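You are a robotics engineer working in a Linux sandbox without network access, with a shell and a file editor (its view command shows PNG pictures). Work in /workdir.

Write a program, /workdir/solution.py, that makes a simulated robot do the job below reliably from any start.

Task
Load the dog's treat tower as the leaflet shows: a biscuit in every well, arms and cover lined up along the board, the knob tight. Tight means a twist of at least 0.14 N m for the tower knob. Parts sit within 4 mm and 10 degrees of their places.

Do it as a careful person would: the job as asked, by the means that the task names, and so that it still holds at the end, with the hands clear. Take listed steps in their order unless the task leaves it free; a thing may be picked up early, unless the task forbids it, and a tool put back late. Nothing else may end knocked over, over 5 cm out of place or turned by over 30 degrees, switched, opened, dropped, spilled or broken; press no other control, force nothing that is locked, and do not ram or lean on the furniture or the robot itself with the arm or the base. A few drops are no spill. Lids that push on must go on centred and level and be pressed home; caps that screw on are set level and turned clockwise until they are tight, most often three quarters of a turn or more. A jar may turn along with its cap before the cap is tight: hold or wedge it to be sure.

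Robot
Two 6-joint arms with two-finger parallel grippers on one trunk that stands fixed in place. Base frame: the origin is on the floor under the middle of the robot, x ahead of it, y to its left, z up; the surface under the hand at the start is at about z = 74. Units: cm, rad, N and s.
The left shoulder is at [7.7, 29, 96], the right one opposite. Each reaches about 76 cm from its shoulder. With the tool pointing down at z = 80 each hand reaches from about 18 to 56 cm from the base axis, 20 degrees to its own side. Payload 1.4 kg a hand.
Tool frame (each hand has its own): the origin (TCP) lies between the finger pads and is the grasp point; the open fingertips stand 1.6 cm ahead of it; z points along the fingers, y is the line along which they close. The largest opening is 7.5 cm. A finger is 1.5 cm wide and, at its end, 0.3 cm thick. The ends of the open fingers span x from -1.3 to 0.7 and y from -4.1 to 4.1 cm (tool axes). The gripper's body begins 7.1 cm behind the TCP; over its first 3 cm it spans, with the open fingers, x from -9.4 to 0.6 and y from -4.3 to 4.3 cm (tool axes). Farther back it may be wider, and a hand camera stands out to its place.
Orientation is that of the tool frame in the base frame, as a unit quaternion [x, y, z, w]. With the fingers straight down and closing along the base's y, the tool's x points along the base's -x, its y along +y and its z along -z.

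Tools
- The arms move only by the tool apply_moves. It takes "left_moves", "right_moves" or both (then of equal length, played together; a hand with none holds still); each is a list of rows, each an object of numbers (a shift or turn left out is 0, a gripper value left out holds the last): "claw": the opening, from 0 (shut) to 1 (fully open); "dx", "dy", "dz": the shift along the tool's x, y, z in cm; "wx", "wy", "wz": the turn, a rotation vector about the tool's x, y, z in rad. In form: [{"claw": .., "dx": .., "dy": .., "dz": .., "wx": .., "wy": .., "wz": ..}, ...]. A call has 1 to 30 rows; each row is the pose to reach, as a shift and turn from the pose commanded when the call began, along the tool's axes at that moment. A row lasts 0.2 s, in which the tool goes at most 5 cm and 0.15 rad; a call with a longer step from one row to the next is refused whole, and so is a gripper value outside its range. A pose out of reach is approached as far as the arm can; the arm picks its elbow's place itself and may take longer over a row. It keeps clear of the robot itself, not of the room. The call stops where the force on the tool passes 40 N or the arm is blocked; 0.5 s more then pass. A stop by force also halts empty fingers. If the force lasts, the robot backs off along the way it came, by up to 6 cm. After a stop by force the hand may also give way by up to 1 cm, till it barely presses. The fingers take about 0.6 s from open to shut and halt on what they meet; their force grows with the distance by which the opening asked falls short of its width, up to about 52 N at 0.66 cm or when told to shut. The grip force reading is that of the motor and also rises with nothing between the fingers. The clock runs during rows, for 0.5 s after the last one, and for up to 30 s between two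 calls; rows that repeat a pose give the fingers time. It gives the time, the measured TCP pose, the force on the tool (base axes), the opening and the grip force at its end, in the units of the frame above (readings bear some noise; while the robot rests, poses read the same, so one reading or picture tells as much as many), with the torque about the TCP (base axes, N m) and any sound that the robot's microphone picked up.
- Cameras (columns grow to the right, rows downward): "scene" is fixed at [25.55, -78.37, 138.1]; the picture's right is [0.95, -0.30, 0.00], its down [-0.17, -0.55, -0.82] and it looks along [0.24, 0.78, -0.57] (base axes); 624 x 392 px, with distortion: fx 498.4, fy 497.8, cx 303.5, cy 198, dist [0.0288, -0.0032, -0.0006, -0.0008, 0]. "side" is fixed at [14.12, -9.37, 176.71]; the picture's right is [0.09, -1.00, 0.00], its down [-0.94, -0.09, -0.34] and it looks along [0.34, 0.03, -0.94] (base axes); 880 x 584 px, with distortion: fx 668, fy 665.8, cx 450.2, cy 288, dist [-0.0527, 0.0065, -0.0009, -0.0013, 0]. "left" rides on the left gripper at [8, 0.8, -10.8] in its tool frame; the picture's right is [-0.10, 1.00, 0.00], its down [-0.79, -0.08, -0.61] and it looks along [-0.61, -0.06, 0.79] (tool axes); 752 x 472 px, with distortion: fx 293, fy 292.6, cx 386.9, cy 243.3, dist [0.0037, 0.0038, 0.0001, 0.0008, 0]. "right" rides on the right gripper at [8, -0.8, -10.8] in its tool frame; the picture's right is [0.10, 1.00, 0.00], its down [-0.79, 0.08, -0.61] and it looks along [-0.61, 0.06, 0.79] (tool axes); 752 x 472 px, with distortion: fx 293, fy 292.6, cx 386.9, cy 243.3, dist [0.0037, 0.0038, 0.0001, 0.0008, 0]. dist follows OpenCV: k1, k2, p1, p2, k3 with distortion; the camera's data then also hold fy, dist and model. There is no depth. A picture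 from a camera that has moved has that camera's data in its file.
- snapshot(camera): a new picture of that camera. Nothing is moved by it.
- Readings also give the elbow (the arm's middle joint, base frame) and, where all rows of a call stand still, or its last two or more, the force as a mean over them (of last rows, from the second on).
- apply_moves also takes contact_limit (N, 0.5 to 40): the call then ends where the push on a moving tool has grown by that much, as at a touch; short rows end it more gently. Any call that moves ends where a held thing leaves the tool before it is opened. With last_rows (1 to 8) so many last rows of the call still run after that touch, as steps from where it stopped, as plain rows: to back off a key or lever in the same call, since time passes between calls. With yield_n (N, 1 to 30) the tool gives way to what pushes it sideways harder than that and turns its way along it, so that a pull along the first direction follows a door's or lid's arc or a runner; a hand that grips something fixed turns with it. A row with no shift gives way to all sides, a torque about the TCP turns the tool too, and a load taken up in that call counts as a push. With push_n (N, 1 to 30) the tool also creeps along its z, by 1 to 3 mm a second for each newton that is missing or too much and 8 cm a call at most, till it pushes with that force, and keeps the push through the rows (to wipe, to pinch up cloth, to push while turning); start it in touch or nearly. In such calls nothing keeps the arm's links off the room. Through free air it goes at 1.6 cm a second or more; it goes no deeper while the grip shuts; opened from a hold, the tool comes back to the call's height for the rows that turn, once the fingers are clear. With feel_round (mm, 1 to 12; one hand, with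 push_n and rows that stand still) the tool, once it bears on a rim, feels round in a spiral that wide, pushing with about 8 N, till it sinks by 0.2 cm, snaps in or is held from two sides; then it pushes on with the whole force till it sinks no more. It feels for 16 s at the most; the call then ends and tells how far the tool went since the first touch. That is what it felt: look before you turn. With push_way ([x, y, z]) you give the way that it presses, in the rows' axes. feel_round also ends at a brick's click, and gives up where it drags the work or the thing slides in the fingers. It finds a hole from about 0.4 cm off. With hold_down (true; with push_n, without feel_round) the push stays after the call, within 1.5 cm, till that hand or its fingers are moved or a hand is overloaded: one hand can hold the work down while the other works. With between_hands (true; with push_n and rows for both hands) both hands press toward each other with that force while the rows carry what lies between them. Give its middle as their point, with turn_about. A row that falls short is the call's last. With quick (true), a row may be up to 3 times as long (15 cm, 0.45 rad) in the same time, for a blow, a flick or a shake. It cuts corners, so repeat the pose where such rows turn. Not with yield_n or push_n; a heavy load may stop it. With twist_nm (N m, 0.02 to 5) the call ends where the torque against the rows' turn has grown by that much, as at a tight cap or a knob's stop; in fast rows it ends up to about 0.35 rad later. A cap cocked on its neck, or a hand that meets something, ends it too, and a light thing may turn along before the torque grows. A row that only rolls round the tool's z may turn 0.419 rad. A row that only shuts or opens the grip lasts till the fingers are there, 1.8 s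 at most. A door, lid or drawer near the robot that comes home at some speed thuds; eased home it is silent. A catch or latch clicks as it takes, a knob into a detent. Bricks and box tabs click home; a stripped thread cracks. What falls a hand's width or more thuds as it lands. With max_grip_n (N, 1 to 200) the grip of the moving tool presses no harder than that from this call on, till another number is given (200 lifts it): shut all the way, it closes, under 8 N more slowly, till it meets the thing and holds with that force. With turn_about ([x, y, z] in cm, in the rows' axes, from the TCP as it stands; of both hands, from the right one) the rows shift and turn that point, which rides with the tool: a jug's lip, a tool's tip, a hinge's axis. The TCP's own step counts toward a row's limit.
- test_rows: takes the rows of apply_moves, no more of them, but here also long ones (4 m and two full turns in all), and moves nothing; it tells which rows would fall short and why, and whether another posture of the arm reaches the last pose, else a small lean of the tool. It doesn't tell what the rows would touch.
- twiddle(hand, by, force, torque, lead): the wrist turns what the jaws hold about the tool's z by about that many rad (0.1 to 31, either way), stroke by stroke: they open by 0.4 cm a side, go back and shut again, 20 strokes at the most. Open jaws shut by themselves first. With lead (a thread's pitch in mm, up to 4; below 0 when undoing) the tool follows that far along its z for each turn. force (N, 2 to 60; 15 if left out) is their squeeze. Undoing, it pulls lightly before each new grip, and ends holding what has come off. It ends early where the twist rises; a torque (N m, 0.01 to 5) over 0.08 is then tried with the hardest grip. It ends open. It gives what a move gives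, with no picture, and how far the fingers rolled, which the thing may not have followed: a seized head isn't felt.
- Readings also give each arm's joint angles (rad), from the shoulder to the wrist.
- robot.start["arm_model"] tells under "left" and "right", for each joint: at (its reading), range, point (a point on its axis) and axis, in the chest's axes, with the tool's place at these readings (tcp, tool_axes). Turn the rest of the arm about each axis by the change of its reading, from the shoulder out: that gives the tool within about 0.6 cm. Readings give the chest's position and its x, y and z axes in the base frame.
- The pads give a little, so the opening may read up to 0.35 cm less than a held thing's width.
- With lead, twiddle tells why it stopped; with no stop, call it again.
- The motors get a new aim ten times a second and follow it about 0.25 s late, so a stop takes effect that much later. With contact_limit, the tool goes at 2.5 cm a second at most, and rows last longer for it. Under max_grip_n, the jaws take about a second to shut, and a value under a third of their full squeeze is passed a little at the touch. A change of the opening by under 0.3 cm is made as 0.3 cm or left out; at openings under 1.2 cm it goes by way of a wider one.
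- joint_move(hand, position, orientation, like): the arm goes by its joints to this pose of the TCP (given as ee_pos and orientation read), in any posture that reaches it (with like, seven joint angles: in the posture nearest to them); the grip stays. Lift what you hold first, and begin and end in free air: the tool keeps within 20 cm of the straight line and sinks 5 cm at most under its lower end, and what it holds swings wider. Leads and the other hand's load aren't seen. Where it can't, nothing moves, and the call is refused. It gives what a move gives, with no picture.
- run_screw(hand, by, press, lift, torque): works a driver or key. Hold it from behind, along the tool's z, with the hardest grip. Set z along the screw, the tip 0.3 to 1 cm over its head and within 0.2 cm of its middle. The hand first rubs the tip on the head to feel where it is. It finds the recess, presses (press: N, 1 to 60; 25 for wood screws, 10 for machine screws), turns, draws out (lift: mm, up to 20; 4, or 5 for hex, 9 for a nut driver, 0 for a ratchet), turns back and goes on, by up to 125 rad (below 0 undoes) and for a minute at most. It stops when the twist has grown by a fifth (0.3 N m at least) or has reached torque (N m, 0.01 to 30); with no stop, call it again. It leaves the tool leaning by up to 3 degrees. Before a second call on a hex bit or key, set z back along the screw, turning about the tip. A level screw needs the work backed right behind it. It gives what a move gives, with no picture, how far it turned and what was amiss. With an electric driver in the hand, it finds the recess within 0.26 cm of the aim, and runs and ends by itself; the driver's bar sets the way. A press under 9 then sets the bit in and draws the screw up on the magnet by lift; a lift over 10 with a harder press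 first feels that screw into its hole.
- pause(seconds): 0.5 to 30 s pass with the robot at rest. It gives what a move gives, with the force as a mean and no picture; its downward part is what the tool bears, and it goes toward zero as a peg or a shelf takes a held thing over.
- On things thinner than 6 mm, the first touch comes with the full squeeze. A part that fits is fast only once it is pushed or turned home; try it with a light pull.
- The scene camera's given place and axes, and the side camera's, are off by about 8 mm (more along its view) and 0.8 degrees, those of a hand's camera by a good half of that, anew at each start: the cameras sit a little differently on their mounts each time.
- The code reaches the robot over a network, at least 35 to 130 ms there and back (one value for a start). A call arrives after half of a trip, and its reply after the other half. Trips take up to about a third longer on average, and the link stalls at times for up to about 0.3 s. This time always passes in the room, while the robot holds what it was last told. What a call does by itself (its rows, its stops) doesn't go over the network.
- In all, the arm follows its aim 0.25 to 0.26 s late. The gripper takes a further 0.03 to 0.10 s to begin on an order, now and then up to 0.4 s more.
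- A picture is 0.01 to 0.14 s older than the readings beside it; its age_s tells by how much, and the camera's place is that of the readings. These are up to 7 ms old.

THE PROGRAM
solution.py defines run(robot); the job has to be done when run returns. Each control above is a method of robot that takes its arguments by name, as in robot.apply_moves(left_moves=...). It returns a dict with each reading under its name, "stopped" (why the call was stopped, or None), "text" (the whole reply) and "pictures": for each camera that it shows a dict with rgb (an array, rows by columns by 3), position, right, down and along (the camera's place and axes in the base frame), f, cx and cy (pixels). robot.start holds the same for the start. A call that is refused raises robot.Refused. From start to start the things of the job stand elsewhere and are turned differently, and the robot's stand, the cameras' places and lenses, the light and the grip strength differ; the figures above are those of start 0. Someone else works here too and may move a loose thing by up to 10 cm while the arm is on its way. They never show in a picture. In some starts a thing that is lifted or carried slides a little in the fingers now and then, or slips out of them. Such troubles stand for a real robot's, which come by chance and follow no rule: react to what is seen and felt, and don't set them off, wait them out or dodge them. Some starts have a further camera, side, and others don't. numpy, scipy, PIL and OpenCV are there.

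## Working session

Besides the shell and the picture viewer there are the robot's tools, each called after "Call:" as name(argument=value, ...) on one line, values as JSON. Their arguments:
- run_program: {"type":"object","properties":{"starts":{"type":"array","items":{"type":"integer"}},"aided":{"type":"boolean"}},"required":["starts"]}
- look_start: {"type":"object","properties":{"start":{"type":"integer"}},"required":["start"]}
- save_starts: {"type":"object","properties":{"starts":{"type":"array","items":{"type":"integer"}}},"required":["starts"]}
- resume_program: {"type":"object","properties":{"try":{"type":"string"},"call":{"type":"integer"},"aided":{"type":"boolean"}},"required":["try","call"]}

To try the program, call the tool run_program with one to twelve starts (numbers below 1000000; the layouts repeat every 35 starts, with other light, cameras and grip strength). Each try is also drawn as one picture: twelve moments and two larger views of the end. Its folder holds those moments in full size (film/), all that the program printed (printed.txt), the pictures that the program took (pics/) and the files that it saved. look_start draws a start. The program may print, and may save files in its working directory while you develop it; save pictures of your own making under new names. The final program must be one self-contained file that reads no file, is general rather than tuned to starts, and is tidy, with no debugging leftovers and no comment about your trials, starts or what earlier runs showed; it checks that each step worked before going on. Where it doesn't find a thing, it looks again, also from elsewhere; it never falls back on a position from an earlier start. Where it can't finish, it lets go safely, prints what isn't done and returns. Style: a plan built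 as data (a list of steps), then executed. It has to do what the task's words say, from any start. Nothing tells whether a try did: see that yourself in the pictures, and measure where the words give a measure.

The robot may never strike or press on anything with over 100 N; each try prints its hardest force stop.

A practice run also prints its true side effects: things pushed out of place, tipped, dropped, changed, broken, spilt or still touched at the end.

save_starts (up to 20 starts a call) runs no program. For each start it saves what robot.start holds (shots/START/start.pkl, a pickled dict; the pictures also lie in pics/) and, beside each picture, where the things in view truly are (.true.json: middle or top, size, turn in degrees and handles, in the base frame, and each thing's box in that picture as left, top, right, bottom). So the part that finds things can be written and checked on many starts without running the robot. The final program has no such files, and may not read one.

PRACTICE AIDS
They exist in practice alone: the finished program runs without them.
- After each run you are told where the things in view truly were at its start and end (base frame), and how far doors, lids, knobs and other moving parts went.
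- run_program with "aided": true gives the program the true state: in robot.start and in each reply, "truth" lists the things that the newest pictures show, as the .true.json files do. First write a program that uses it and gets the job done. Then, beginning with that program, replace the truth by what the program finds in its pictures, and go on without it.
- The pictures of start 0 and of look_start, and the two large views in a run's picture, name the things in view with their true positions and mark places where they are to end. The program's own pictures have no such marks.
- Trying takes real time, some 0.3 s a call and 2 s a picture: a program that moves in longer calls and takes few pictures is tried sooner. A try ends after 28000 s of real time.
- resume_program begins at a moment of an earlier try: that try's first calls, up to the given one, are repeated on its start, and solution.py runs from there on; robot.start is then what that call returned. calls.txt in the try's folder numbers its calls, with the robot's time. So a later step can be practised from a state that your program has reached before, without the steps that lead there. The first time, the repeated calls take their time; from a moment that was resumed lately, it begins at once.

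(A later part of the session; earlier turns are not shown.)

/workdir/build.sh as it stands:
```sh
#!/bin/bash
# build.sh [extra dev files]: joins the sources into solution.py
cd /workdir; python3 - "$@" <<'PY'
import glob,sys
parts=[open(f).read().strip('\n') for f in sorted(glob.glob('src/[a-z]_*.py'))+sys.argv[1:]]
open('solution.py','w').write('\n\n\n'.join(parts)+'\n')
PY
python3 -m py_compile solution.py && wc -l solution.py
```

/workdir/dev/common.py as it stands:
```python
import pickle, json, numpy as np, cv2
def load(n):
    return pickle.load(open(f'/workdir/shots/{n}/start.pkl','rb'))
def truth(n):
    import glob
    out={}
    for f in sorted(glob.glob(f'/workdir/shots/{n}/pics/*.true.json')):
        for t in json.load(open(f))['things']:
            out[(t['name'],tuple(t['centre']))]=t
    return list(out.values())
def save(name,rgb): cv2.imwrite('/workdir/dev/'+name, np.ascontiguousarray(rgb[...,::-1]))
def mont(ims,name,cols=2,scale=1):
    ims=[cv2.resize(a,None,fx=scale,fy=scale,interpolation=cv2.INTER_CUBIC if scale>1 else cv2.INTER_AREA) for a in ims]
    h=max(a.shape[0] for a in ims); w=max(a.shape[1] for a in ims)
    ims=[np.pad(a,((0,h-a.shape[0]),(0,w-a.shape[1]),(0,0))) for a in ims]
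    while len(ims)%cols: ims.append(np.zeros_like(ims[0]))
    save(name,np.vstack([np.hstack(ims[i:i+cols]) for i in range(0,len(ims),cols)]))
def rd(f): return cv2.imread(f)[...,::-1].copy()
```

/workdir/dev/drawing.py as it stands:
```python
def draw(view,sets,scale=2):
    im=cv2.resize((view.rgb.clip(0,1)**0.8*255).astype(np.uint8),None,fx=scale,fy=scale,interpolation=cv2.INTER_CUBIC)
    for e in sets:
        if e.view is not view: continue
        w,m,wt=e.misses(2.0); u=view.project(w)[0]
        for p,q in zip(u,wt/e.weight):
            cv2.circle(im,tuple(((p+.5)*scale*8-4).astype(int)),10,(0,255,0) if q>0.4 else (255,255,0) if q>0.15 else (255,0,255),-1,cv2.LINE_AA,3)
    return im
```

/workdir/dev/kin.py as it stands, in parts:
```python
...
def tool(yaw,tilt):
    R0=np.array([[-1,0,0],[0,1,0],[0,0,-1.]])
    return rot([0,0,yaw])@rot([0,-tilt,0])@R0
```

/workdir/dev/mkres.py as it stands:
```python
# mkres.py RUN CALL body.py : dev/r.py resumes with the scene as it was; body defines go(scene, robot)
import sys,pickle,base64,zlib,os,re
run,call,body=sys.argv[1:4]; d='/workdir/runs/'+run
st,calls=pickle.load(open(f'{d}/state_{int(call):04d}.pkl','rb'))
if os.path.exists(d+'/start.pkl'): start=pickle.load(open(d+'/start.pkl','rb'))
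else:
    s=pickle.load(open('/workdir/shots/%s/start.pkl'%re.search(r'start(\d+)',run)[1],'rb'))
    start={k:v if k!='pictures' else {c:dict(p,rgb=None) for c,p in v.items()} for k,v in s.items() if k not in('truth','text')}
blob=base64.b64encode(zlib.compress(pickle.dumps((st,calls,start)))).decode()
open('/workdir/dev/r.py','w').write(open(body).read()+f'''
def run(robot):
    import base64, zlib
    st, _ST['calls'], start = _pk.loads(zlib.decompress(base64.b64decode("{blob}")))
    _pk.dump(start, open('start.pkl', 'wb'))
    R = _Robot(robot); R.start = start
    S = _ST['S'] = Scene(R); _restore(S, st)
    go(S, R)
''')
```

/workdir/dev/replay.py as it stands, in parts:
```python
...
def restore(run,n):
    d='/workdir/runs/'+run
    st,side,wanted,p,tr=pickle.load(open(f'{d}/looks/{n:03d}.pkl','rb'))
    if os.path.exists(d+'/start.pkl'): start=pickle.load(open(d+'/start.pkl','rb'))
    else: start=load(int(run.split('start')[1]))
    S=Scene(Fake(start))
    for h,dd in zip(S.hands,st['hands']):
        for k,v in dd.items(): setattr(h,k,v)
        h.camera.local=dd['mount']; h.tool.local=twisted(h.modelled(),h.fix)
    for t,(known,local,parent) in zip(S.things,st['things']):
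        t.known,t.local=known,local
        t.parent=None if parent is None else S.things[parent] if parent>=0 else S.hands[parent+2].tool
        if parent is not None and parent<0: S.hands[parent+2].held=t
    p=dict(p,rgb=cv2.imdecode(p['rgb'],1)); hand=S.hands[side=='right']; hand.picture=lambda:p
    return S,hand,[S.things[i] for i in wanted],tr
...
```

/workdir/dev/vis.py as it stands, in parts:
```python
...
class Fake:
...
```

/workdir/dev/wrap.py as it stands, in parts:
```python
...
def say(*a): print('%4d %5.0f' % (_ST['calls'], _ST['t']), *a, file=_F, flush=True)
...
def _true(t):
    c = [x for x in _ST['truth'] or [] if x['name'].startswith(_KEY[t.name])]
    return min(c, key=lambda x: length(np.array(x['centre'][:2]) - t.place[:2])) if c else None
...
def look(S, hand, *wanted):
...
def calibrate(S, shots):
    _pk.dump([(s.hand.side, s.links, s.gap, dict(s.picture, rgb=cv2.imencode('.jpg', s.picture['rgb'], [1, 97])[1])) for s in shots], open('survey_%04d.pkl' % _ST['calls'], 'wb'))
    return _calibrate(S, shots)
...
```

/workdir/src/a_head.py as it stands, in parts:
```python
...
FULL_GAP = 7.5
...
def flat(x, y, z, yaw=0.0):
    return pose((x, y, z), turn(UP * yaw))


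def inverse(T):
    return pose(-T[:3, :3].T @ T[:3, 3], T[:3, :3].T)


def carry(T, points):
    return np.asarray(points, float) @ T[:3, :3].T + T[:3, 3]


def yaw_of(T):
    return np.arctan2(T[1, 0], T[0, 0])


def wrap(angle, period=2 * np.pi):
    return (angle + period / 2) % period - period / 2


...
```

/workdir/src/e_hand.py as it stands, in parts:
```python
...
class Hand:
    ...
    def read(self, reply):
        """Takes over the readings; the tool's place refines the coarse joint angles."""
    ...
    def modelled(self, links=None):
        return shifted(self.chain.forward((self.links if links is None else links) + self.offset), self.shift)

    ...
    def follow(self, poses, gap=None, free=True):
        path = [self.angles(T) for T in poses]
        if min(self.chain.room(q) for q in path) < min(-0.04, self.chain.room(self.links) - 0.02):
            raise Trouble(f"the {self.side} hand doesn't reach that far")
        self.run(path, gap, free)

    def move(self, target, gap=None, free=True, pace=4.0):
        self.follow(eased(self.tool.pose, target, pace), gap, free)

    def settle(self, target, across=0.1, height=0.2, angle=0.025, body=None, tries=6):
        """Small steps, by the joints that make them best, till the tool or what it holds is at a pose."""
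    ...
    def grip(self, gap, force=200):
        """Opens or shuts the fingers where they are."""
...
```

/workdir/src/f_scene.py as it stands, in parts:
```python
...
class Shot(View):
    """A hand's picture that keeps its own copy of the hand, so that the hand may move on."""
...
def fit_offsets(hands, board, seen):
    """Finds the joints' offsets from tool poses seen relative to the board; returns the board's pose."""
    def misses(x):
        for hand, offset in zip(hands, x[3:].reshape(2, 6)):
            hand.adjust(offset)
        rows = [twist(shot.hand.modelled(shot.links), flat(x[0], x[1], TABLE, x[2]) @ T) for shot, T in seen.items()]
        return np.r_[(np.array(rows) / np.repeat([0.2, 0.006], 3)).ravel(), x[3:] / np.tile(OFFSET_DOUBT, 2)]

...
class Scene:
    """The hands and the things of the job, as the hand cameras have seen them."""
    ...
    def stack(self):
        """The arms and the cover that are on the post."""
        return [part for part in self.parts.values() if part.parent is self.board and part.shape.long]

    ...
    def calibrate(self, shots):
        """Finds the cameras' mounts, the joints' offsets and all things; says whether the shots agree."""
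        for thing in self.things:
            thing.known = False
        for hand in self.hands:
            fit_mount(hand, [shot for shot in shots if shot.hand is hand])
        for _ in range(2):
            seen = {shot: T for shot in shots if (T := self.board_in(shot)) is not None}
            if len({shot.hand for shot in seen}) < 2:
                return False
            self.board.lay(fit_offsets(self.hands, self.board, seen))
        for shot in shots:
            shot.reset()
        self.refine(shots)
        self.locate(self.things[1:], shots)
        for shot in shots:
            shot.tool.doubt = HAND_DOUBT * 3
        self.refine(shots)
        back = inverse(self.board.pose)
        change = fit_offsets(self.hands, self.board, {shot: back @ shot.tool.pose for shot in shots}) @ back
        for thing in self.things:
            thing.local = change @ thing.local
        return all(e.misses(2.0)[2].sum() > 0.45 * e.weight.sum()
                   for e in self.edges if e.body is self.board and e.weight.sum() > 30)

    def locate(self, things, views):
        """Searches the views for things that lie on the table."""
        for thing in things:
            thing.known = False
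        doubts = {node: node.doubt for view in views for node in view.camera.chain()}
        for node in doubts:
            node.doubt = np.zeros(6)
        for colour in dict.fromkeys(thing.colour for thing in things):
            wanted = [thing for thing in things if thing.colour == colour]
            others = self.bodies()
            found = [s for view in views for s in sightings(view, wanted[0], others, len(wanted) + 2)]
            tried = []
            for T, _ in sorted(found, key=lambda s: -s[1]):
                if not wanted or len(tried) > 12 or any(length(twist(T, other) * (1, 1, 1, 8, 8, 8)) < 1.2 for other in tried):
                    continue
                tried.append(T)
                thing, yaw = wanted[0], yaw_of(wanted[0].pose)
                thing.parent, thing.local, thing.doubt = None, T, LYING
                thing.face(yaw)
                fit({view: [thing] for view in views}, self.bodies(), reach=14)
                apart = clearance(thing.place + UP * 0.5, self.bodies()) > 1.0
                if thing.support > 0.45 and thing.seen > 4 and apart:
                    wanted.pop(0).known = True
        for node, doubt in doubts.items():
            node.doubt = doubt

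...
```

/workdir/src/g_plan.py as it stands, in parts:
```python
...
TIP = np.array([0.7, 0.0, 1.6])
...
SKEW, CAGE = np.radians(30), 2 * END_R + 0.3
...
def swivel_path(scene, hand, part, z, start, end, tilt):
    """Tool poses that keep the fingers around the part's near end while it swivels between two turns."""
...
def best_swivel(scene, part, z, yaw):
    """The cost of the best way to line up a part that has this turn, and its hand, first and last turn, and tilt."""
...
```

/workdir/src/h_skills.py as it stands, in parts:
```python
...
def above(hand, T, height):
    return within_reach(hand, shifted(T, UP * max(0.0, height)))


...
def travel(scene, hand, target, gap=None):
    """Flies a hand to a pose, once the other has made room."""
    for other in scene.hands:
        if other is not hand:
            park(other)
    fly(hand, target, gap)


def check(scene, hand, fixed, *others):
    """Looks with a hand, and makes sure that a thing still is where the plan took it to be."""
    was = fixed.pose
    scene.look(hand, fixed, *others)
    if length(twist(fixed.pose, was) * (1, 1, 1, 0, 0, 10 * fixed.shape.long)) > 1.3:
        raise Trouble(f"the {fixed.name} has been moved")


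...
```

```bash
cd /workdir && ls runs/019_start8 runs/019_start8/film; cat runs/019_start8/printed.txt; tail -25 runs/019_start4/log.txt | cut -c1-200; tail -12 runs/019_start1/log.txt | cut -c1-200; cat dev/vis.py; cat runs/019_start8/calls.txt | head -8
```

```text
runs/019_start8:
calls.txt
film
film.png
log.txt
looks
pics
printed.txt
solution.py
start.pkl
state_0025.pkl
state_0083.pkl
state_0095.pkl
state_0141.pkl
state_0176.pkl
state_0204.pkl
state_0230.pkl
state_0288.pkl
state_0352.pkl
state_0373.pkl
state_0385.pkl
state_0457.pkl
survey_0025.pkl

runs/019_start8/film:
00_0s.png
01_25s.png
02_80s.png
03_119s.png
04_149s.png
05_187s.png
06_242s.png
07_302s.png
08_378s.png
09_523s.png
10_645s.png
11_758s.png
thread blue arm: the blue arm sticks on the post
fill green arm -1: no hand can bring the biscuit to its place
fill green arm -1: no hand can bring the biscuit to its place
fill green arm -1: no hand can bring the biscuit to its place
Not done: fill green arm -1, thread cover, swivel cover
  48   102 STEP swivel blue arm
  50   107  look 6 r d[-0.  -0.1 -0.  -0.5  0.6  0.1] board 0.83/120 blue  0.69/100 est[-0.  -0.   4.5] true[-0.1  0.   4.4] yaw -19.8/-19 tilt 0.0/0 0.2s
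  54   113  look 7 r d[-0.  -0.  -0.   0.4  0.4  0.1] board 0.72/106 0.2s
  60   119  look 8 r d[ 0.1 -0.  -0.1 -0.1  0.1  0.1] board 0.79/106 blue  0.68/101 est[-0.  -0.   4.5] true[-0.1  0.   4.4] yaw -1.4/-1 tilt 0.0/0 0.1s
  63   130  look 9 l d[-0.   0.2 -0.2  0.2  0.5 -0.1] board 0.78/101 blue  0.51/98 est[-0.  -0.   4.5] true[-0.1  0.   4.4] yaw -1.7/-1 tilt 0.0/0 0.2s
  67   135  look 10 l d[ 0.   0.1  0.   0.2 -0.2  0. ] board 0.73/108 0.1s
  75   144  look 11 l d[ 0.1  0.1 -0.   0.   0.3 -0. ] board 0.81/100 blue  0.52/99 est[0.  0.  4.5] true[-0.1  0.   4.4] yaw 0.2/0 tilt 0.0/0 0.1s
  75   144 STEP fill blue arm 1
  75   144  take biscuit left tilt 25 [38.84 25.44 74.  ]
  77   150  look 12 l d[-0.   0.2  0.1 -0.1 -0.4 -0.1] biscu 0.93/28 0.1s
  79   153  look 13 l d[-0.1  0.   0.1 -0.1 -0.1 -0.1] biscu 0.93/29 0.2s
  84   160 STOP stopped in row 1 (left hand): the held thing left the tool; the commanded pose is now the measured one
  84   160 SOUND heard crash
  84   160 TROUBLE stopped in row 1 (left hand): the held thing left the tool; the commanded pose is now the measured one
  84   160   gap 2.48 0.0
  84   160  take biscuit left tilt 25 [38.77 25.34 74.  ]
  86   167  look 14 l d[-0.   0.1  0.1 -0.1 -0.5  0. ] biscu 0.39/27 0.4s
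  88   169  look 15 l d[-0.1  0.1  0.1  0.1 -0.  -0. ] biscu 0.42/29 0.4s
  92   175 TROUBLE the fingers missed the biscuit
  92   175   gap 5.0 0.1
  92   175  take biscuit left tilt 25 [38.81 25.41 74.  ]
  94   181 TROUBLE the biscuit isn't where it was
  94   181  look 16 l d[ 0.  -0.1  0.1 -0.2 -0.5 -0. ] biscu 0.37/4 0.3s
  94   181   gap 5.0 None
  95   185 END cpu 35
  25    36 STEP thread blue arm
  25    36  take blue arm right tilt 45 [ 52.64 -14.72  74.  ]
  27    66  look 1 r d[-0.1  0.  -0.1  0.  -0.5  0.1] blue  0.72/117 0.1s
  29    69  look 2 r d[ 0.  -0.   0.  -0.   0.2 -0. ] blue  0.45/134 0.6s
  34    76 STOP stopped in row 6 (right hand): the held thing left the tool; the commanded pose is now the measured one
  34    76 TROUBLE stopped in row 6 (right hand): the held thing left the tool; the commanded pose is now the measured one
  34    76   gap 3.0 0.1
  36    82 TROUBLE the blue arm isn't where it was
  36    82  look 3 r d[-0.1  0.1 -0.3 -0.3 -0.1  0.1] board 0.96/52 blue  0.03/119 est[ 0.56 -0.19 18.27] true[-21.83   6.62   1.2 ] yaw -78.2/78 tilt 1.6/0 0.1s
  38    88 TROUBLE the blue arm isn't where it was
  38    88  look 4 r d[ 0.1 -0.1 -0.3 -0.1  0.2 -0.1] board 0.94/34 blue  0.02/120 est[-0.07 -0.53 18.39] true[-21.83   6.62   1.2 ] yaw -30.4/78 tilt 1.4/0 0.2s
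  39    93 END cpu 30
from common import *
import glob,time
for f in sorted(glob.glob('/workdir/src/[a-y]_*.py')): exec(compile(open(f).read(),f,'exec'))
np.set_printoptions(precision=2,suppress=True,linewidth=170)
exec(open('/workdir/dev/drawing.py').read())
def true_bodies(T):
    out=[]
    for t in T:
        k=t['name'].split()[0]; P=flat(*t['centre'][:2],t['foot_top_z'][0],np.radians(t['yaw']))
        if 'board' in t['name']:
            b=Body('board',P,SHAPES['board'],'wood'); out+=[b,Body('post',pose(),SHAPES['post'],'steel',b)]
        elif k in('blue','green','yellow'): out.append(Body(k,P,SHAPES['arm'],k))
        elif k=='white': out.append(Body(k,P,SHAPES['cover'],k))
        elif k=='dog': out.append(Body('biscuit',P,SHAPES['biscuit'],'biscuit'))
        elif k=='tower': out.append(Body('knob',P,SHAPES['knob'],'red'))
    return out
class Fake:
    def __init__(s,start): s.start=start
1 1.4 s apply_moves
2 2.2 s joint_move
3 5.0 s apply_moves
4 6.4 s apply_moves
5 7.2 s joint_move
6 11.2 s apply_moves
7 11.3 s snapshot
8 13.6 s apply_moves
```

View /workdir/runs/019_start8/film.png

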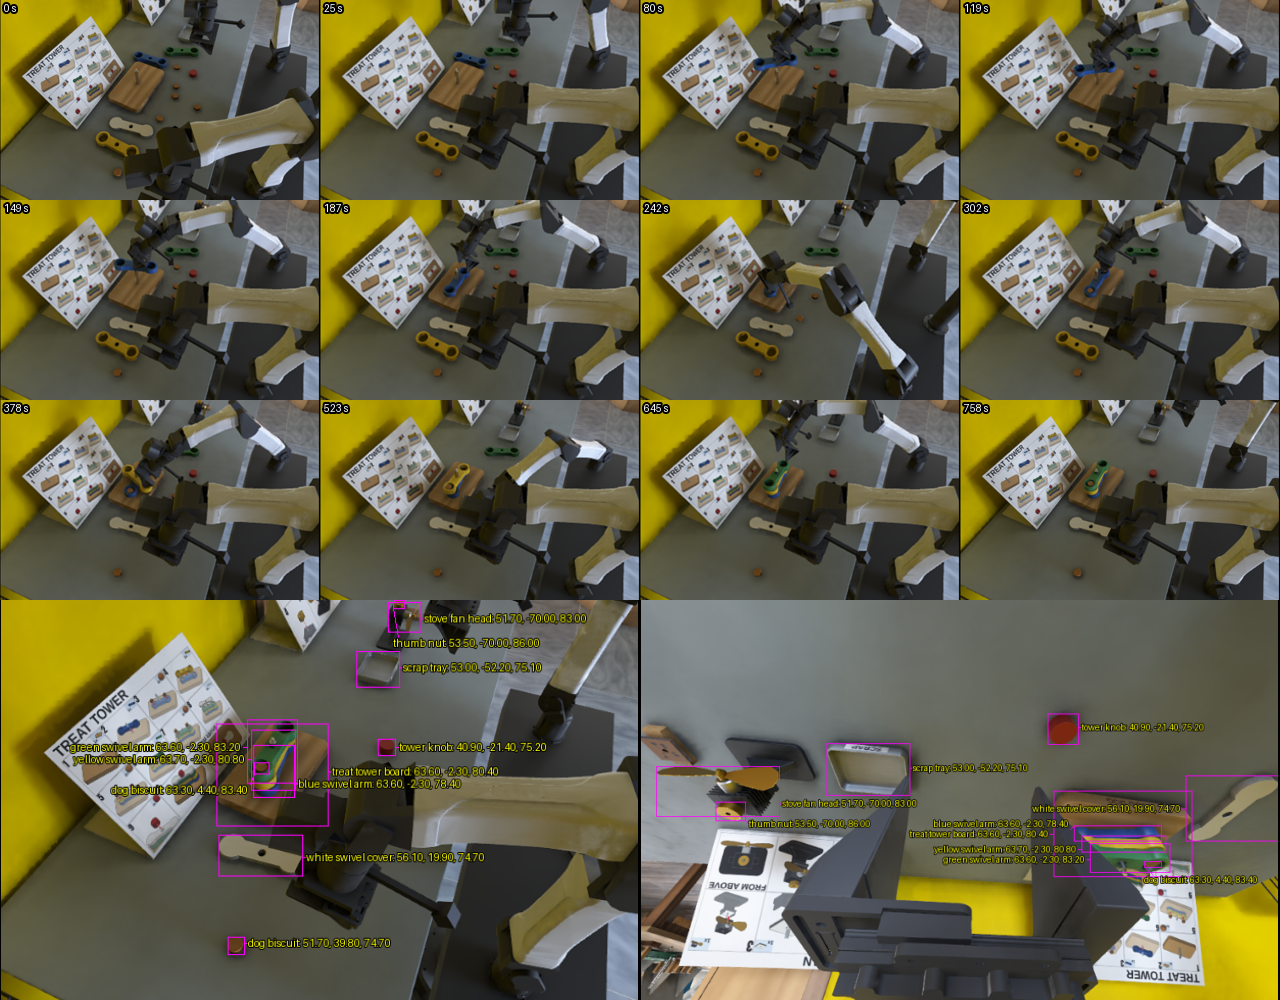

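```bash
cd /workdir && sed -n 78,86p runs/019_start4/calls.txt; ls start0 start0/pics; cat start0/pics/000_side.true.json 2>/dev/null | head -50; cat shots/0/pics/000_side.true.json | python3 -c "
import json,sys
d=json.load(sys.stdin)
for k,v in d.items():
    if k!='things': print(k,v)
for t in d['things']: print(t)
"
```

```text
78 153.0 s apply_moves
79 153.1 s snapshot
80 154.6 s apply_moves
81 156.0 s apply_moves
82 157.4 s apply_moves
83 159.3 s apply_moves
84 160.3 s apply_moves
85 166.6 s apply_moves
86 166.6 s snapshot
start0:
pics

start0/pics:
000_left.json
000_left.png
000_right.json
000_right.png
000_scene.json
000_scene.png
000_side.json
000_side.png
time_s 0.0
{'name': 'treat tower board', 'centre': [62.0, -0.9, 80.4], 'size': [28.0, 17.0, 12.9], 'yaw': -79.0, 'tilt': 0, 'foot_top_z': [74.0, 86.9], 'box': [336, 166, 507, 275]}
{'name': 'blue swivel arm', 'centre': [57.8, -21.2, 75.2], 'size': [19.5, 5.8, 2.4], 'yaw': -3.0, 'tilt': 0, 'foot_top_z': [74.0, 76.4], 'box': [528, 199, 564, 237]}
{'name': 'dog biscuit', 'centre': [32.5, 5.8, 74.7], 'size': [3.0, 3.0, 1.5], 'yaw': -61.0, 'tilt': 0, 'foot_top_z': [74.0, 75.5], 'box': [350, 381, 370, 402]}
{'name': 'dog biscuit', 'centre': [43.8, 10.2, 74.7], 'size': [3.0, 3.0, 1.5], 'yaw': 168.0, 'tilt': 0, 'foot_top_z': [74.0, 75.5], 'box': [332, 309, 351, 329]}
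{'name': 'yellow swivel arm', 'centre': [62.5, 29.1, 75.2], 'size': [19.5, 5.8, 2.4], 'yaw': 2.0, 'tilt': 0, 'foot_top_z': [74.0, 76.4], 'box': [226, 150, 272, 230]}
{'name': 'dog biscuit', 'centre': [32.8, -4.4, 74.7], 'size': [3.0, 3.0, 1.5], 'yaw': 62.0, 'tilt': 0, 'foot_top_z': [74.0, 75.5], 'box': [415, 385, 435, 406]}
{'name': 'dog biscuit', 'centre': [45.0, 3.1, 74.7], 'size': [3.0, 3.0, 1.5], 'yaw': 107.0, 'tilt': 0, 'foot_top_z': [74.0, 75.5], 'box': [376, 305, 396, 325]}
{'name': 'green swivel arm', 'centre': [68.6, -33.4, 75.2], 'size': [19.5, 5.8, 2.4], 'yaw': 166.0, 'tilt': 0, 'foot_top_z': [74.0, 76.4], 'box': [587, 152, 645, 255]}
{'name': 'dog biscuit', 'centre': [41.6, -15.1, 74.7], 'size': [3.0, 3.0, 1.5], 'yaw': 24.0, 'tilt': 0, 'foot_top_z': [74.0, 75.5]}
{'name': 'dog biscuit', 'centre': [40.5, -6.5, 74.7], 'size': [3.0, 3.0, 1.5], 'yaw': 153.0, 'tilt': 0, 'foot_top_z': [74.0, 75.5], 'box': [434, 338, 454, 358]}
{'name': 'white swivel cover', 'centre': [60.9, 20.9, 74.7], 'size': [19.5, 5.8, 1.4], 'yaw': 1.0, 'tilt': 0, 'foot_top_z': [74.0, 75.4], 'box': [282, 165, 317, 272]}
{'name': 'tower knob', 'centre': [31.0, -13.3, 75.2], 'size': [3.9, 3.9, 2.4], 'yaw': -70.0, 'tilt': 0, 'foot_top_z': [74.0, 76.4], 'box': [469, 397, 496, 425]}
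```

```bash
cd /workdir && cat > dev/yaws.py <<'E'
import pickle,sys,glob,numpy as np
last=None
for f in sorted(glob.glob('/workdir/runs/%s/looks/*.pkl'%sys.argv[1])):
    tr=pickle.load(open(f,'rb'))[4] or []
    b=[t for t in tr if 'board' in t['name'] and 'treat' in t['name']]
    if not b: continue
    b=b[0]
    s=' '.join('%s %d'%(t['name'][:2],(t['yaw']-b['yaw']+90)%180-90) for t in sorted(tr,key=lambda t:t['centre'][2]) if 'swivel' in t['name'] and np.hypot(*(np.array(t['centre'])-b['centre'])[:2])<0.5)
    s='board %.1f %.1f %d | '%(*b['centre'][:2],b['yaw'])+s
    if s!=last: print(f[-7:-4],s)
    last=s
E
python3 dev/yaws.py 019_start8; cat > dev/t22.py <<'E'
from vis import *
import sys
d='/workdir/runs/'+sys.argv[1]
start=pickle.load(open(d+'/start.pkl','rb'))
f=sorted(glob.glob(d+'/survey_*.pkl'))[0]
S=Scene(Fake(start)); shots=[]
for side,links,gap,p in pickle.load(open(f,'rb')):
    h=S.hands[side=='right']; h.links=links; h.gap=gap; h.tool.local=h.modelled()
    shots.append(Shot(h,dict(p,rgb=cv2.imdecode(p['rgb'],1))))
t0=time.process_time(); print(S.calibrate(shots),time.process_time()-t0)
print([np.degrees(h.offset).round(1) for h in S.hands])
for e in S.edges:
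    if e.body is S.board: print(shots.index(e.view),'%.2f/%d'%(e.misses(2.0)[2].sum()/e.weight.sum(),e.weight.sum()))
for t in S.things: print(t.name,t.known,t.place,'%.2f/%d'%(t.support,t.seen))
mont([draw(s,S.edges,1)[::-1,::-1] for s in shots],'a.png',3,0.7)
E
cd dev && python3 t22.py 019_start5
```

```text
001 board 63.6 -2.3 -94 | 
004 board 63.6 -2.3 -94 | bl -50
006 board 63.6 -2.3 -94 | bl -70
012 board 63.6 -2.3 -94 | bl -3
013 board 63.6 -2.3 -94 | bl -1
019 board 63.6 -2.3 -94 | bl 0
022 board 63.6 -2.3 -94 | bl 2
035 board 63.6 -2.3 -94 | bl 2 ye 69
039 board 63.6 -2.3 -94 | bl 12 ye 0
040 board 63.6 -2.3 -94 | bl 12 ye -1
041 board 63.6 -2.3 -94 | bl 12 ye 0
048 board 63.6 -2.3 -94 | bl 12 ye 1
068 board 63.6 -2.3 -94 | bl 12 ye 1 gr -59
069 board 63.6 -2.3 -94 | bl 12 ye 1 gr -60
072 board 63.6 -2.3 -94 | bl 13 ye 10 gr 2
073 board 63.6 -2.3 -94 | bl 13 ye 10 gr 1
083 board 63.6 -2.3 -94 | bl 13 ye 10 gr 4
False 21.348818282
[array([-0.6,  0. ,  0.2,  2.4,  1. ,  1.2]), array([-0.2,  0. ,  0.1, -2.1,  0.2, -1.7])]
0 0.40/53
1 0.34/89
2 0.40/107
3 0.27/72
4 0.46/81
5 0.28/79
6 0.17/108
7 0.27/93
8 0.17/102
9 0.31/62
board True [55.61 -7.17 74.  ] 0.69/851
blue arm True [ 53.23 -27.66  74.  ] 0.86/604
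yellow arm True [32.38 24.13 74.  ] 0.87/341
green arm True [ 54.12 -37.15  74.  ] 0.74/528
cover True [54.07 14.45 74.  ] 0.92/555
knob True [39.5  -8.16 74.  ] 0.88/124
biscuit True [51.57 33.25 74.  ] 0.82/73
biscuit True [29.27  2.74 74.  ] 0.69/58
biscuit True [ 39.94 -14.65  74.  ] 0.80/80
biscuit True [ 35.55 -20.31  74.  ] 0.79/65
biscuit True [68.69 13.57 74.  ] 0.75/87
biscuit True [ 39.4  -32.91  74.  ] 0.80/47
```

View /workdir/dev/a.png

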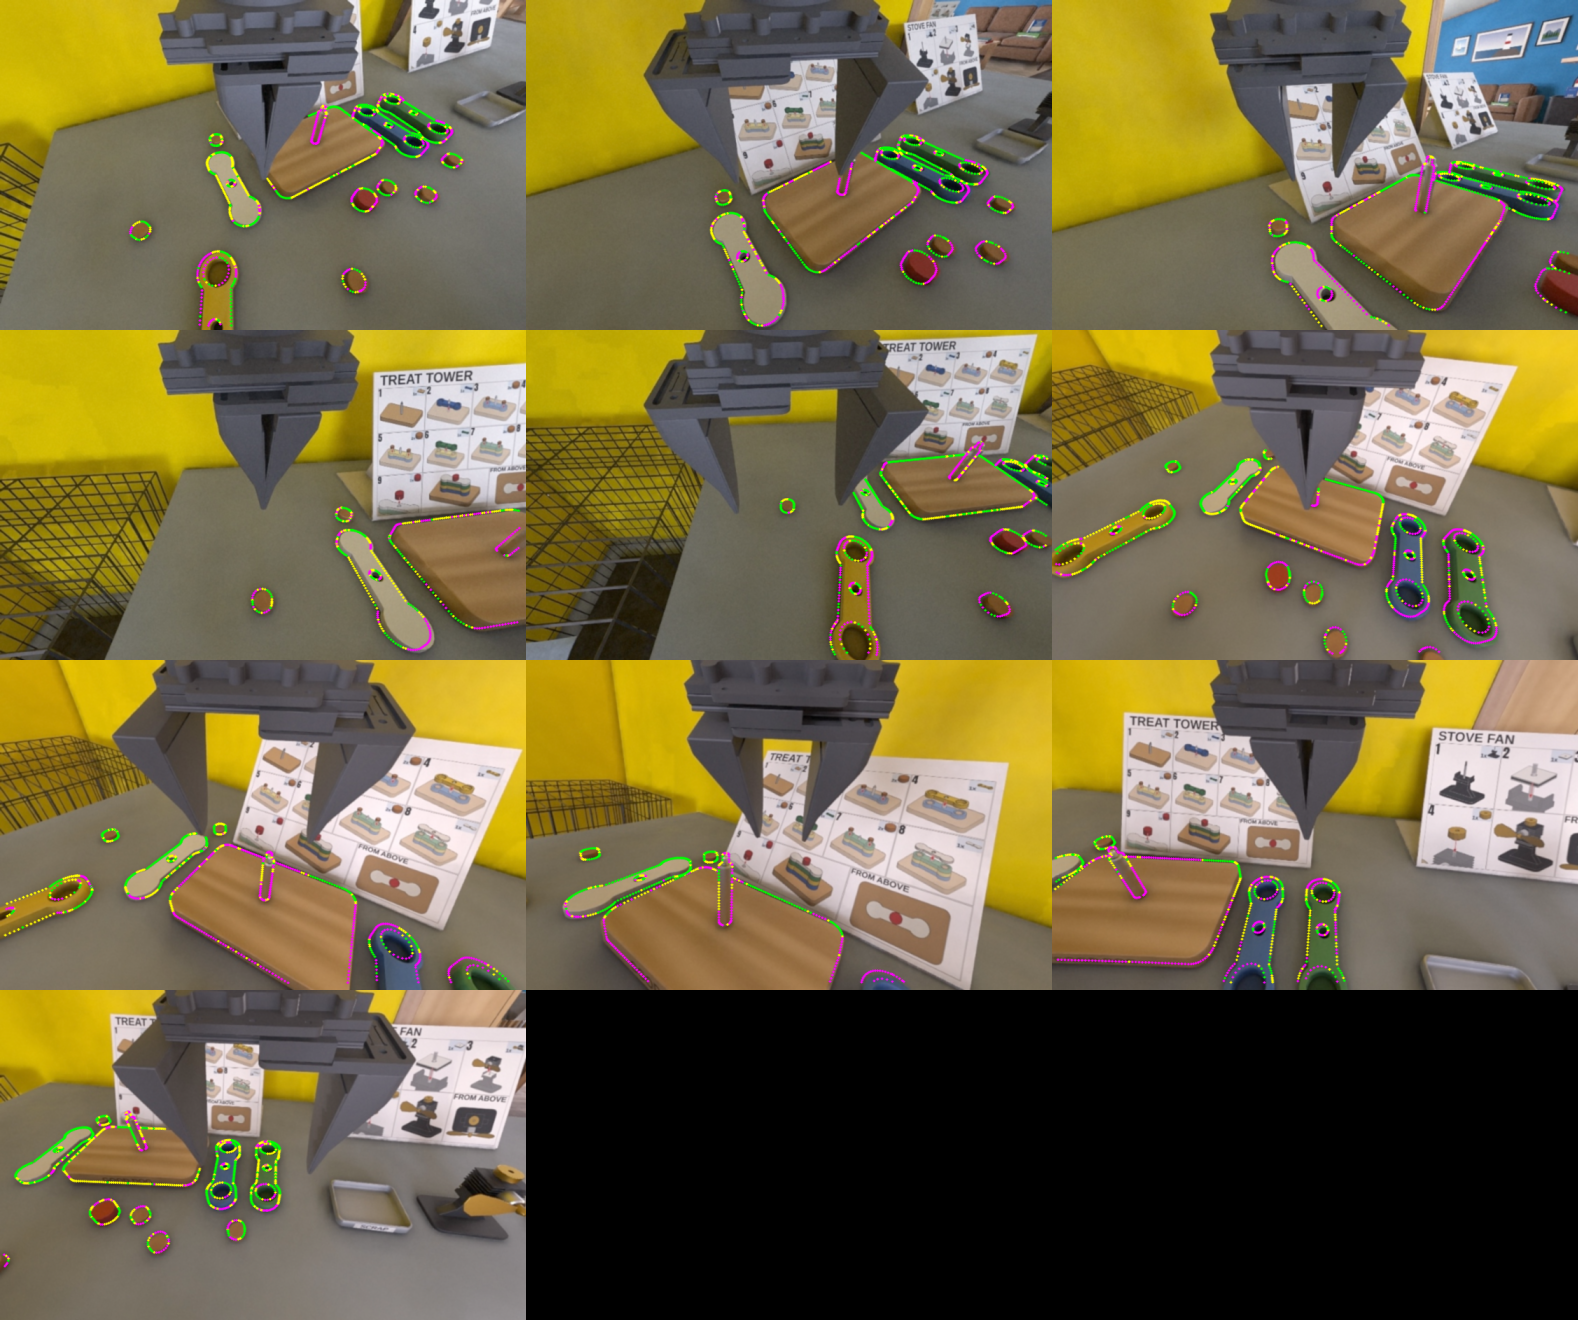

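```bash
cd /workdir && python3 - <<'E'
import re
p='src/f_scene.py'; s=open(p).read()
old=s[s.index("        back = inverse(self.board.pose)\n        change"):s.index("    def locate(")]
new='''        agree = all(e.misses(2.0)[2].sum() > 0.45 * e.weight.sum()
                    for e in self.edges if e.body is self.board and e.weight.sum() > 30)
        back = inverse(self.board.pose)
        change = fit_offsets(self.hands, self.board, {shot: back @ shot.tool.pose for shot in shots}) @ back
        for thing in self.things:
            thing.local = change @ thing.local
        return agree

'''
open(p,'w').write(s.replace(old,new))
E
cat > dev/b6.py <<'E'
def yaws(S):
    b=_true(S.board)
    return ' '.join('%s %.1f/%d'%(p.name[:2],np.degrees(wrap(yaw_of(p.local),np.pi)),(_true(p)['yaw']-b['yaw']+90)%180-90) for p in S.stack() if _true(p))
def go(S,R):
    part=S.parts['yellow arm']; z=part.local[2,3]
    _, way = best_swivel(S, part, z, yaw_of(part.local))
    hand, start, end, tilt = way; say(hand.side,np.degrees([start,end,tilt]))
    first = above(hand, swivel_path(S, hand, part, z, start, end, tilt)[0], 3.5)
    travel(S, hand, first, FULL_GAP); check(S, hand, S.board, part)
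    start=start + wrap(yaw_of(part.local) - start, np.pi)
    path = swivel_path(S, hand, part, z, start, end, tilt)
    hand.move(path[0], pace=2.0); hand.settle(path[0], across=0.3); hand.grip(CAGE)
    ys=np.linspace(start,end,len(path))
    for i in range(1,len(path),2):
        hand.follow(path[i:i+2],free=False); part.local=flat(0,0,z,ys[min(i+1,len(ys)-1)])
        S.look(hand,S.board)
        say('at %.0f'%np.degrees(ys[min(i+1,len(ys)-1)]),yaws(S),'tip z',carry(inverse(S.board.pose)@hand.tool.pose,TIP)[2]-z,_ST['last'][hand.side+'_wrist_force'], _true(part)['tilt'])
E
cd dev && python3 mkres.py 019_start8 204 b6.py && ../build.sh dev/wrap.py dev/r.py
```

```text
1538 solution.py
```

Call:
resume_program(try="019_start8", call=204, aided=true)

```text
start 8: the program crashed; ended at 383 s after 7 calls; force stops 0; side effects: none; picture: runs/020_start8/film.png
truly, at the start (base frame, cm): treat tower board middle [63.6, -2.3, 80.4], turned -94.0 degrees; blue swivel arm middle [65.5, -22.2, 75.2], turned -179.0 degrees; dog biscuit middle [51.7, 39.8, 74.7], turned -33.0 degrees; dog biscuit middle [46.3, 10.9, 74.7], turned -31.0 degrees; yellow swivel arm middle [57.2, 30.2, 75.2], turned -5.0 degrees; dog biscuit middle [44.4, -3.9, 74.7], turned -37.0 degrees; dog biscuit middle [46.2, -9.9, 74.7], turned 55.0 degrees; green swivel arm middle [51.8, -35.3, 75.2], turned -158.0 degrees; dog biscuit middle [50.3, -22.8, 74.7], turned 154.0 degrees; dog biscuit middle [32.8, -1.6, 74.7], turned -17.0 degrees; white swivel cover middle [56.1, 19.9, 74.7], turned 7.0 degrees; tower knob middle [40.9, -21.4, 75.2], turned -75.0 degrees; scrap tray middle [53.0, -52.2, 75.1], turned -90.0 degrees
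truly, at the end (base frame, cm): treat tower board middle [63.6, -2.3, 80.4], turned -94.0 degrees; blue swivel arm middle [63.6, -2.3, 78.4], turned -92.0 degrees; dog biscuit middle [51.7, 39.8, 74.7], turned -33.0 degrees; dog biscuit middle [46.3, 10.9, 74.7], turned -31.0 degrees; yellow swivel arm middle [63.7, -2.3, 80.8], turned -12.0 degrees; dog biscuit middle [44.4, -3.9, 74.7], turned -37.0 degrees; dog biscuit middle [63.9, 4.6, 78.5], turned 32.0 degrees; green swivel arm middle [51.8, -35.3, 75.2], turned -158.0 degrees; dog biscuit middle [63.4, -9.2, 78.5], turned 172.0 degrees; dog biscuit middle [32.8, -1.6, 74.7], turned -17.0 degrees; white swivel cover middle [56.1, 19.9, 74.7], turned 7.0 degrees; tower knob middle [40.9, -21.4, 75.2], turned -75.0 degrees; treat tower leaflet middle [86.0, 8.6, 87.3], turned -92.0 degrees
Traceback (most recent call last):
  File "solution.py", line 1538, in run
    go(S, R)
    ~~^^^^^^
  File "solution.py", line 1530, in go
    say('at %.0f'%np.degrees(ys[min(i+1,len(ys)-1)]),yaws(S),'tip z',carry(inverse(S.board.pose)@hand.tool.pose,TIP)[2]-z,_ST['last'][hand.side+'_wrist_force'], _true(part)['tilt'])
                                                                                                                          ~~~~~~~~~~~^^^^^^^^^^^^^^^^^^^^^^^^^^
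KeyError: 'right_wrist_force'
```

```bash
cd /workdir/dev && sed -i "s/_ST\['last'\]\[hand.side+'_wrist_force'\], //" b6.py && python3 mkres.py 019_start8 204 b6.py && ../build.sh dev/wrap.py dev/r.py
```

```text
1538 solution.py
```

Call:
resume_program(try="019_start8", call=204, aided=true)

```text
start 8: the program ran to its end; ended at 399 s after 27 calls; force stops 0; side effects: dt tray1 is still touched; picture: runs/021_start8/film.png
truly, at the start (base frame, cm): treat tower board middle [63.6, -2.3, 80.4], turned -94.0 degrees; blue swivel arm middle [65.5, -22.2, 75.2], turned -179.0 degrees; dog biscuit middle [51.7, 39.8, 74.7], turned -33.0 degrees; dog biscuit middle [46.3, 10.9, 74.7], turned -31.0 degrees; yellow swivel arm middle [57.2, 30.2, 75.2], turned -5.0 degrees; dog biscuit middle [44.4, -3.9, 74.7], turned -37.0 degrees; dog biscuit middle [46.2, -9.9, 74.7], turned 55.0 degrees; green swivel arm middle [51.8, -35.3, 75.2], turned -158.0 degrees; dog biscuit middle [50.3, -22.8, 74.7], turned 154.0 degrees; dog biscuit middle [32.8, -1.6, 74.7], turned -17.0 degrees; white swivel cover middle [56.1, 19.9, 74.7], turned 7.0 degrees; tower knob middle [40.9, -21.4, 75.2], turned -75.0 degrees; scrap tray middle [53.0, -52.2, 75.1], turned -90.0 degrees
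truly, at the end (base frame, cm): treat tower board middle [63.6, -2.3, 80.4], turned -94.0 degrees; blue swivel arm middle [63.7, -2.3, 78.4], turned -84.0 degrees; dog biscuit middle [51.7, 39.8, 74.7], turned -33.0 degrees; dog biscuit middle [46.3, 10.9, 74.7], turned -31.0 degrees; yellow swivel arm middle [63.7, -2.4, 80.8], turned 82.0 degrees; dog biscuit middle [44.4, -3.9, 74.7], turned -37.0 degrees; dog biscuit middle [63.1, 4.5, 78.5], turned 40.0 degrees; green swivel arm middle [51.8, -35.3, 75.2], turned -158.0 degrees; dog biscuit middle [64.3, -9.1, 78.5], turned 180.0 degrees; dog biscuit middle [32.8, -1.6, 74.7], turned -17.0 degrees; white swivel cover middle [56.1, 19.9, 74.7], turned 7.0 degrees; tower knob middle [40.9, -21.4, 75.2], turned -75.0 degrees; treat tower leaflet middle [86.0, 8.6, 87.3], turned -92.0 degrees; scrap tray middle [53.0, -52.2, 75.1], turned -90.0 degrees
```

```bash
cd /workdir && grep -v ' look ' runs/021_start8/log.txt
```

```text
 204     0 right [-110.21    0.     40.  ]
 211   382 at -100 bl -0.1/2 ye 83.9/84 tip z 0.21762943032921545 0
 213   384 at -90 bl 0.5/2 ye -90.0/-90 tip z 0.2202004260341468 0
 215   386 at -80 bl 0.2/2 ye -81.7/-82 tip z 0.3551477464050965 0
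 217   388 at -70 bl 0.3/2 ye -74.5/-74 tip z 0.32752830513677367 0
 219   389 at -60 bl 0.6/2 ye -61.5/-61 tip z 0.3325475029057863 0
 221   391 at -50 bl 0.9/2 ye -52.5/-53 tip z 0.31017734354658266 0
 223   393 at -40 bl 1.3/2 ye -42.6/-42 tip z 0.9628959455016277 0
 225   394 at -30 bl 2.7/3 ye -33.5/-34 tip z 0.8709228894857759 0
 227   396 at -20 bl 5.7/6 ye -21.9/-22 tip z 0.848894306409953 0
 229   398 at -10 bl 8.2/8 ye -12.7/-13 tip z 0.8831025797532863 0
 231   399 at 0 bl 10.4/10 ye -3.6/-4 tip z 1.0019484302576656 0
```

```bash
cd /workdir && for r in runs/01[1-5]_start4; do echo == $r; grep -n "SQUEEZE =\|SQUEEZE\[" $r/solution.py; grep -v ' look ' $r/log.txt | tail -14 | cut -c1-170; done; cat dev/b3.py dev/b4.py
```

```text
== runs/012_start4
1153:SQUEEZE = {"arm": 25, "cover": 25, "biscuit": 6, "knob": 12}
1238:    hand.grip(0.0, SQUEEZE[thing.kind])
  53   111  lower [-0.04 -0.02 -0.26 -0.09  0.24 -0.01] [0.0, 1.2, -1.4]
  56   114 STEP swivel blue arm
  71   136 STEP fill blue arm 1
  71   136  take biscuit left tilt 25 [32.45  7.5  74.  ]
  79   154 SOUND heard crash
  81   156 TROUBLE the fingers missed the biscuit
  81   156   gap 5.04 0.1
  81   156  take biscuit left tilt 25 [32.53  7.33 74.  ]
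  85   163 TROUBLE the biscuit isn't where it was
  85   163   gap 5.04 None
  87   168  take biscuit left tilt 25 [32.5   7.38 74.  ]
  98   184 TROUBLE the fingers missed the biscuit
  98   184   gap 4.93 0.0
  99   189 END cpu 48
== runs/013_start4
1153:SQUEEZE = {"arm": 25, "cover": 25, "biscuit": 6, "knob": 12}
1238:    hand.grip(0.0, SQUEEZE[thing.kind])
 128   228 STOP stopped in row 1 (right hand): the held thing left the tool; the commanded pose is now the measured one
 128   228 SOUND heard crash
 129   228     apply 1 gap 2.9 grip 0.1 z 77.73 F [0.2, -0.2, 0.7]
 130   229     apply 1 gap 2.9 grip 0.0 z 77.73 F [0.1, -0.5, -0.3]
 131   230     apply 1 gap 5.0 grip 0.0 z 77.73 F [0.1, 0.1, -0.6]
 140   247 TEST 3.4 None 200 [-0.07 -0.06  0.04 -0.   -0.   -0.  ]
 141   248     apply 1 gap 3.39 grip 0.1 z 76.21 F [-0.7, -0.9, 0.1]
 142   249     apply 1 gap 2.97 grip 0.2 z 76.26 F [-1.4, -1.0, 0.2]
 143   250     apply 1 gap 2.9 grip 15.5 z 76.26 F [-1.1, -0.4, -0.8]
 144   251     apply 1 gap 2.27 grip 0.0 z 76.27 F [-1.6, -1.0, -0.3]
 144   251 STOP stopped in row 1 (right hand): the held thing left the tool; the commanded pose is now the measured one
 144   251 SOUND heard crash
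 145   252     apply 1 gap 2.03 grip 0.6 z 76.26 F [0.3, 0.2, 0.1]
 146   253     apply 1 gap 5.0 grip 0.0 z 76.26 F [-0.4, 0.4, 0.7]
== runs/014_start4
1153:SQUEEZE = {"arm": 25, "cover": 25, "biscuit": 6, "knob": 12}
1238:    hand.grip(0.0, SQUEEZE[thing.kind])
left_joint angles: [0.641, -0.012, 0.0, 2.618, -0.017, 1.618, 0.113]
left_elbow: [7.3, 28.99, 122.41]
left hand out of reach, approached as far as the arm can: row 5 (row 5: the arm would meet the robot's body; short by 1.5 cm and 0.0 rad)
right_ee_pos: [31.77, -36.03, 100.3]
right_orientation: [0.0, 0.995, -0.009, 0.097]
right_wrist_force: [-0.6, 1.5, -0.8]
right_wrist_torque: [0.0, 0.0, -0.02]
right_finger_gap: 7.49
right_grip_force: 0.0
right_joint angles: [-0.211, -0.04, 0.0, 1.758, 1.232, 1.546, -0.209]
right_elbow: [6.91, -30.21, 122.4]
left joints allow a turn about the tool's z of: [1.745, 0.0]
chest position: [0.01, 0.03, 96.02]
chest axes: [[1.0, 0.0, 0.0], [0.0, 1.0, 0.0], [0.0, 0.0, 1.0]]
== runs/015_start4
1153:SQUEEZE = {"arm": 25, "cover": 25, "biscuit": 6, "knob": 12}
1238:    hand.grip(0.0, SQUEEZE[thing.kind])
def go(S,R):
    import re
    rng=np.random.default_rng(1); OUT=[]
    for h in S.hands: park(h)
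    for hand in S.hands:
        fly(hand,tool_pose((36,20*hand.sign,97),0,0.3),5.0)
        def rows(Ts):
            out=[]
            for T in Ts:
                st=inverse(hand.aim)@T
                out.append(dict(zip(("dx","dy","dz","wx","wy","wz"),np.r_[st[:3,3],turn_vector(st[:3,:3])].tolist())))
            return out
        n=0
        while n<(420 if hand.sign>0 else 120):
            p=np.array([rng.uniform(21,42),rng.uniform(-15,50)*hand.sign,76.0]); yaw=hand.outward(p)+rng.uniform(-1.3,1.3); tilt=np.radians(rng.uniform(10,50))
            T=tool_pose(p,yaw,tilt); zs=np.arange(17,-0.1,-1.0); Ts=[shifted(T,UP*z) for z in zs]
            if min(hand.chain.room(hand.chain.solve(t)) for t in Ts[::4]+[T])<0.02 or carry(T,(8,0,-11))[0]>27: continue
            n+=1; r=R.r.test_rows(**{hand.side+'_moves':rows(Ts)})
            OUT.append((hand.side,Ts,r['text']))
        park(hand)
    _pk.dump(OUT,open('body.pkl','wb'))
def go(S,R):
    _ST['verbose']=1
    try: fill(S,'blue arm',1)
    except Trouble: pass
```

```bash
cd /workdir && grep -v ' look ' runs/013_start4/log.txt | cut -c1-120 | head -60; cat dev/b2.py
```

```text
  75   147 TEST 3.4 2.7 4 [ 0.06  0.01  0.14 -0.   -0.    0.  ]
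  76   148     apply 1 gap 3.39 grip 0.1 z 76.44 F [-0.2, -1.2, -1.1]
  77   149     apply 1 gap 2.9 grip 5.3 z 76.44 F [0.1, 0.8, -0.3]
  78   150     apply 1 gap 2.9 grip 5.4 z 76.44 F [0.3, 0.5, 0.5]
  79   151     apply 1 gap 2.9 grip 5.3 z 76.44 F [0.2, 0.2, 0.1]
  80   152     apply 1 gap 5.0 grip 0.0 z 76.44 F [0.7, 0.0, 0.0]
  90   164 TEST 3.4 0 4 [ 0.27 -0.2  -5.19  0.    0.   -0.  ]
  91   165     apply 1 gap 3.43 grip 0.1 z 81.74 F [0.5, 0.4, 1.6]
  92   168     apply 1 gap 0.0 grip 25.4 z 81.67 F [0.7, 0.9, 2.1]
  93   168     apply 1 gap 0.0 grip 24.7 z 81.67 F [-0.4, 0.1, 0.9]
  94   169     apply 1 gap 0.0 grip 24.6 z 81.67 F [-0.4, 0.4, 1.3]
  95   170     apply 1 gap 4.97 grip 0.1 z 81.67 F [0.3, 0.2, 1.5]
 105   188 TEST 5.0 0 4 [ 0.93 -0.78 -2.79 -0.04 -0.04  0.  ]
 106   189     apply 1 gap 4.97 grip 0.0 z 79.46 F [-0.3, 0.3, -2.4]
 107   192     apply 1 gap 0.0 grip 37.0 z 79.5 F [-0.9, 0.6, -2.1]
 108   193     apply 1 gap 0.0 grip 36.9 z 79.5 F [0.3, 0.7, -1.8]
 109   194     apply 1 gap 0.0 grip 37.1 z 79.5 F [-0.1, 0.2, -1.0]
 110   195     apply 1 gap 4.97 grip 0.0 z 79.5 F [0.3, 1.0, -2.9]
 117   212 TEST 3.4 0 7 [-0.09 -0.12  0.08 -0.    0.01  0.  ]
 118   213     apply 1 gap 3.39 grip 0.1 z 76.33 F [-0.1, 0.6, -0.6]
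 119   214     apply 1 gap 2.9 grip 10.0 z 76.33 F [-0.9, -0.6, -0.2]
 120   215     apply 1 gap 2.9 grip 10.1 z 76.33 F [-0.1, -0.4, 0.1]
 121   216     apply 1 gap 2.9 grip 9.9 z 76.33 F [0.1, 0.3, 0.6]
 122   217     apply 1 gap 5.0 grip 0.1 z 76.33 F [-0.8, 0.9, -0.8]
 126   226 TEST 3.4 2.85 200 [ 0.04 -0.09 -0.05 -0.01 -0.   -0.01]
 127   227     apply 1 gap 3.39 grip 0.0 z 76.47 F [-0.9, -0.4, -0.2]
 128   228     apply 1 gap 2.9 grip 0.2 z 77.7 F [0.0, -0.3, 1.5]
 128   228 STOP stopped in row 1 (right hand): the held thing left the tool; the commanded pose is now the measured one
 128   228 SOUND heard crash
 129   228     apply 1 gap 2.9 grip 0.1 z 77.73 F [0.2, -0.2, 0.7]
 130   229     apply 1 gap 2.9 grip 0.0 z 77.73 F [0.1, -0.5, -0.3]
 131   230     apply 1 gap 5.0 grip 0.0 z 77.73 F [0.1, 0.1, -0.6]
 140   247 TEST 3.4 None 200 [-0.07 -0.06  0.04 -0.   -0.   -0.  ]
 141   248     apply 1 gap 3.39 grip 0.1 z 76.21 F [-0.7, -0.9, 0.1]
 142   249     apply 1 gap 2.97 grip 0.2 z 76.26 F [-1.4, -1.0, 0.2]
 143   250     apply 1 gap 2.9 grip 15.5 z 76.26 F [-1.1, -0.4, -0.8]
 144   251     apply 1 gap 2.27 grip 0.0 z 76.27 F [-1.6, -1.0, -0.3]
 144   251 STOP stopped in row 1 (right hand): the held thing left the tool; the commanded pose is now the measured one
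 144   251 SOUND heard crash
 145   252     apply 1 gap 2.03 grip 0.6 z 76.26 F [0.3, 0.2, 0.1]
 146   253     apply 1 gap 5.0 grip 0.0 z 76.26 F [-0.4, 0.4, 0.7]
def go(S,R):
    hand=S.hands[0]; b=min(S.biscuits,key=lambda b:length(b.place[:2]-(29.8,13.1)))
    grip=pinch((-0.3,0,0.45),np.radians(30)); b.face(hand.outward(b.place))
    travel(S,hand,above(hand,b.pose@grip,9),5.0)
    def rows(Ts):
        out=[]
        for T in Ts:
            st=inverse(hand.aim)@hand.chain.forward(hand.angles(T))
            out.append(dict(zip(("dx","dy","dz","wx","wy","wz"),np.r_[st[:3,3],turn_vector(st[:3,:3])].tolist())))
        return out
    Ts=[shifted(b.pose@grip,UP*z) for z in (8,6,4,2,0)]
    r=R.r.test_rows(left_moves=rows(Ts)); say(list(r)); say(r['text']); say([hand.angles(T) for T in Ts],hand.chain.low,hand.chain.high)
    hand.move(Ts[-1],pace=2); say(_ST['last']['text'])
    R.snapshot(camera='scene')
```

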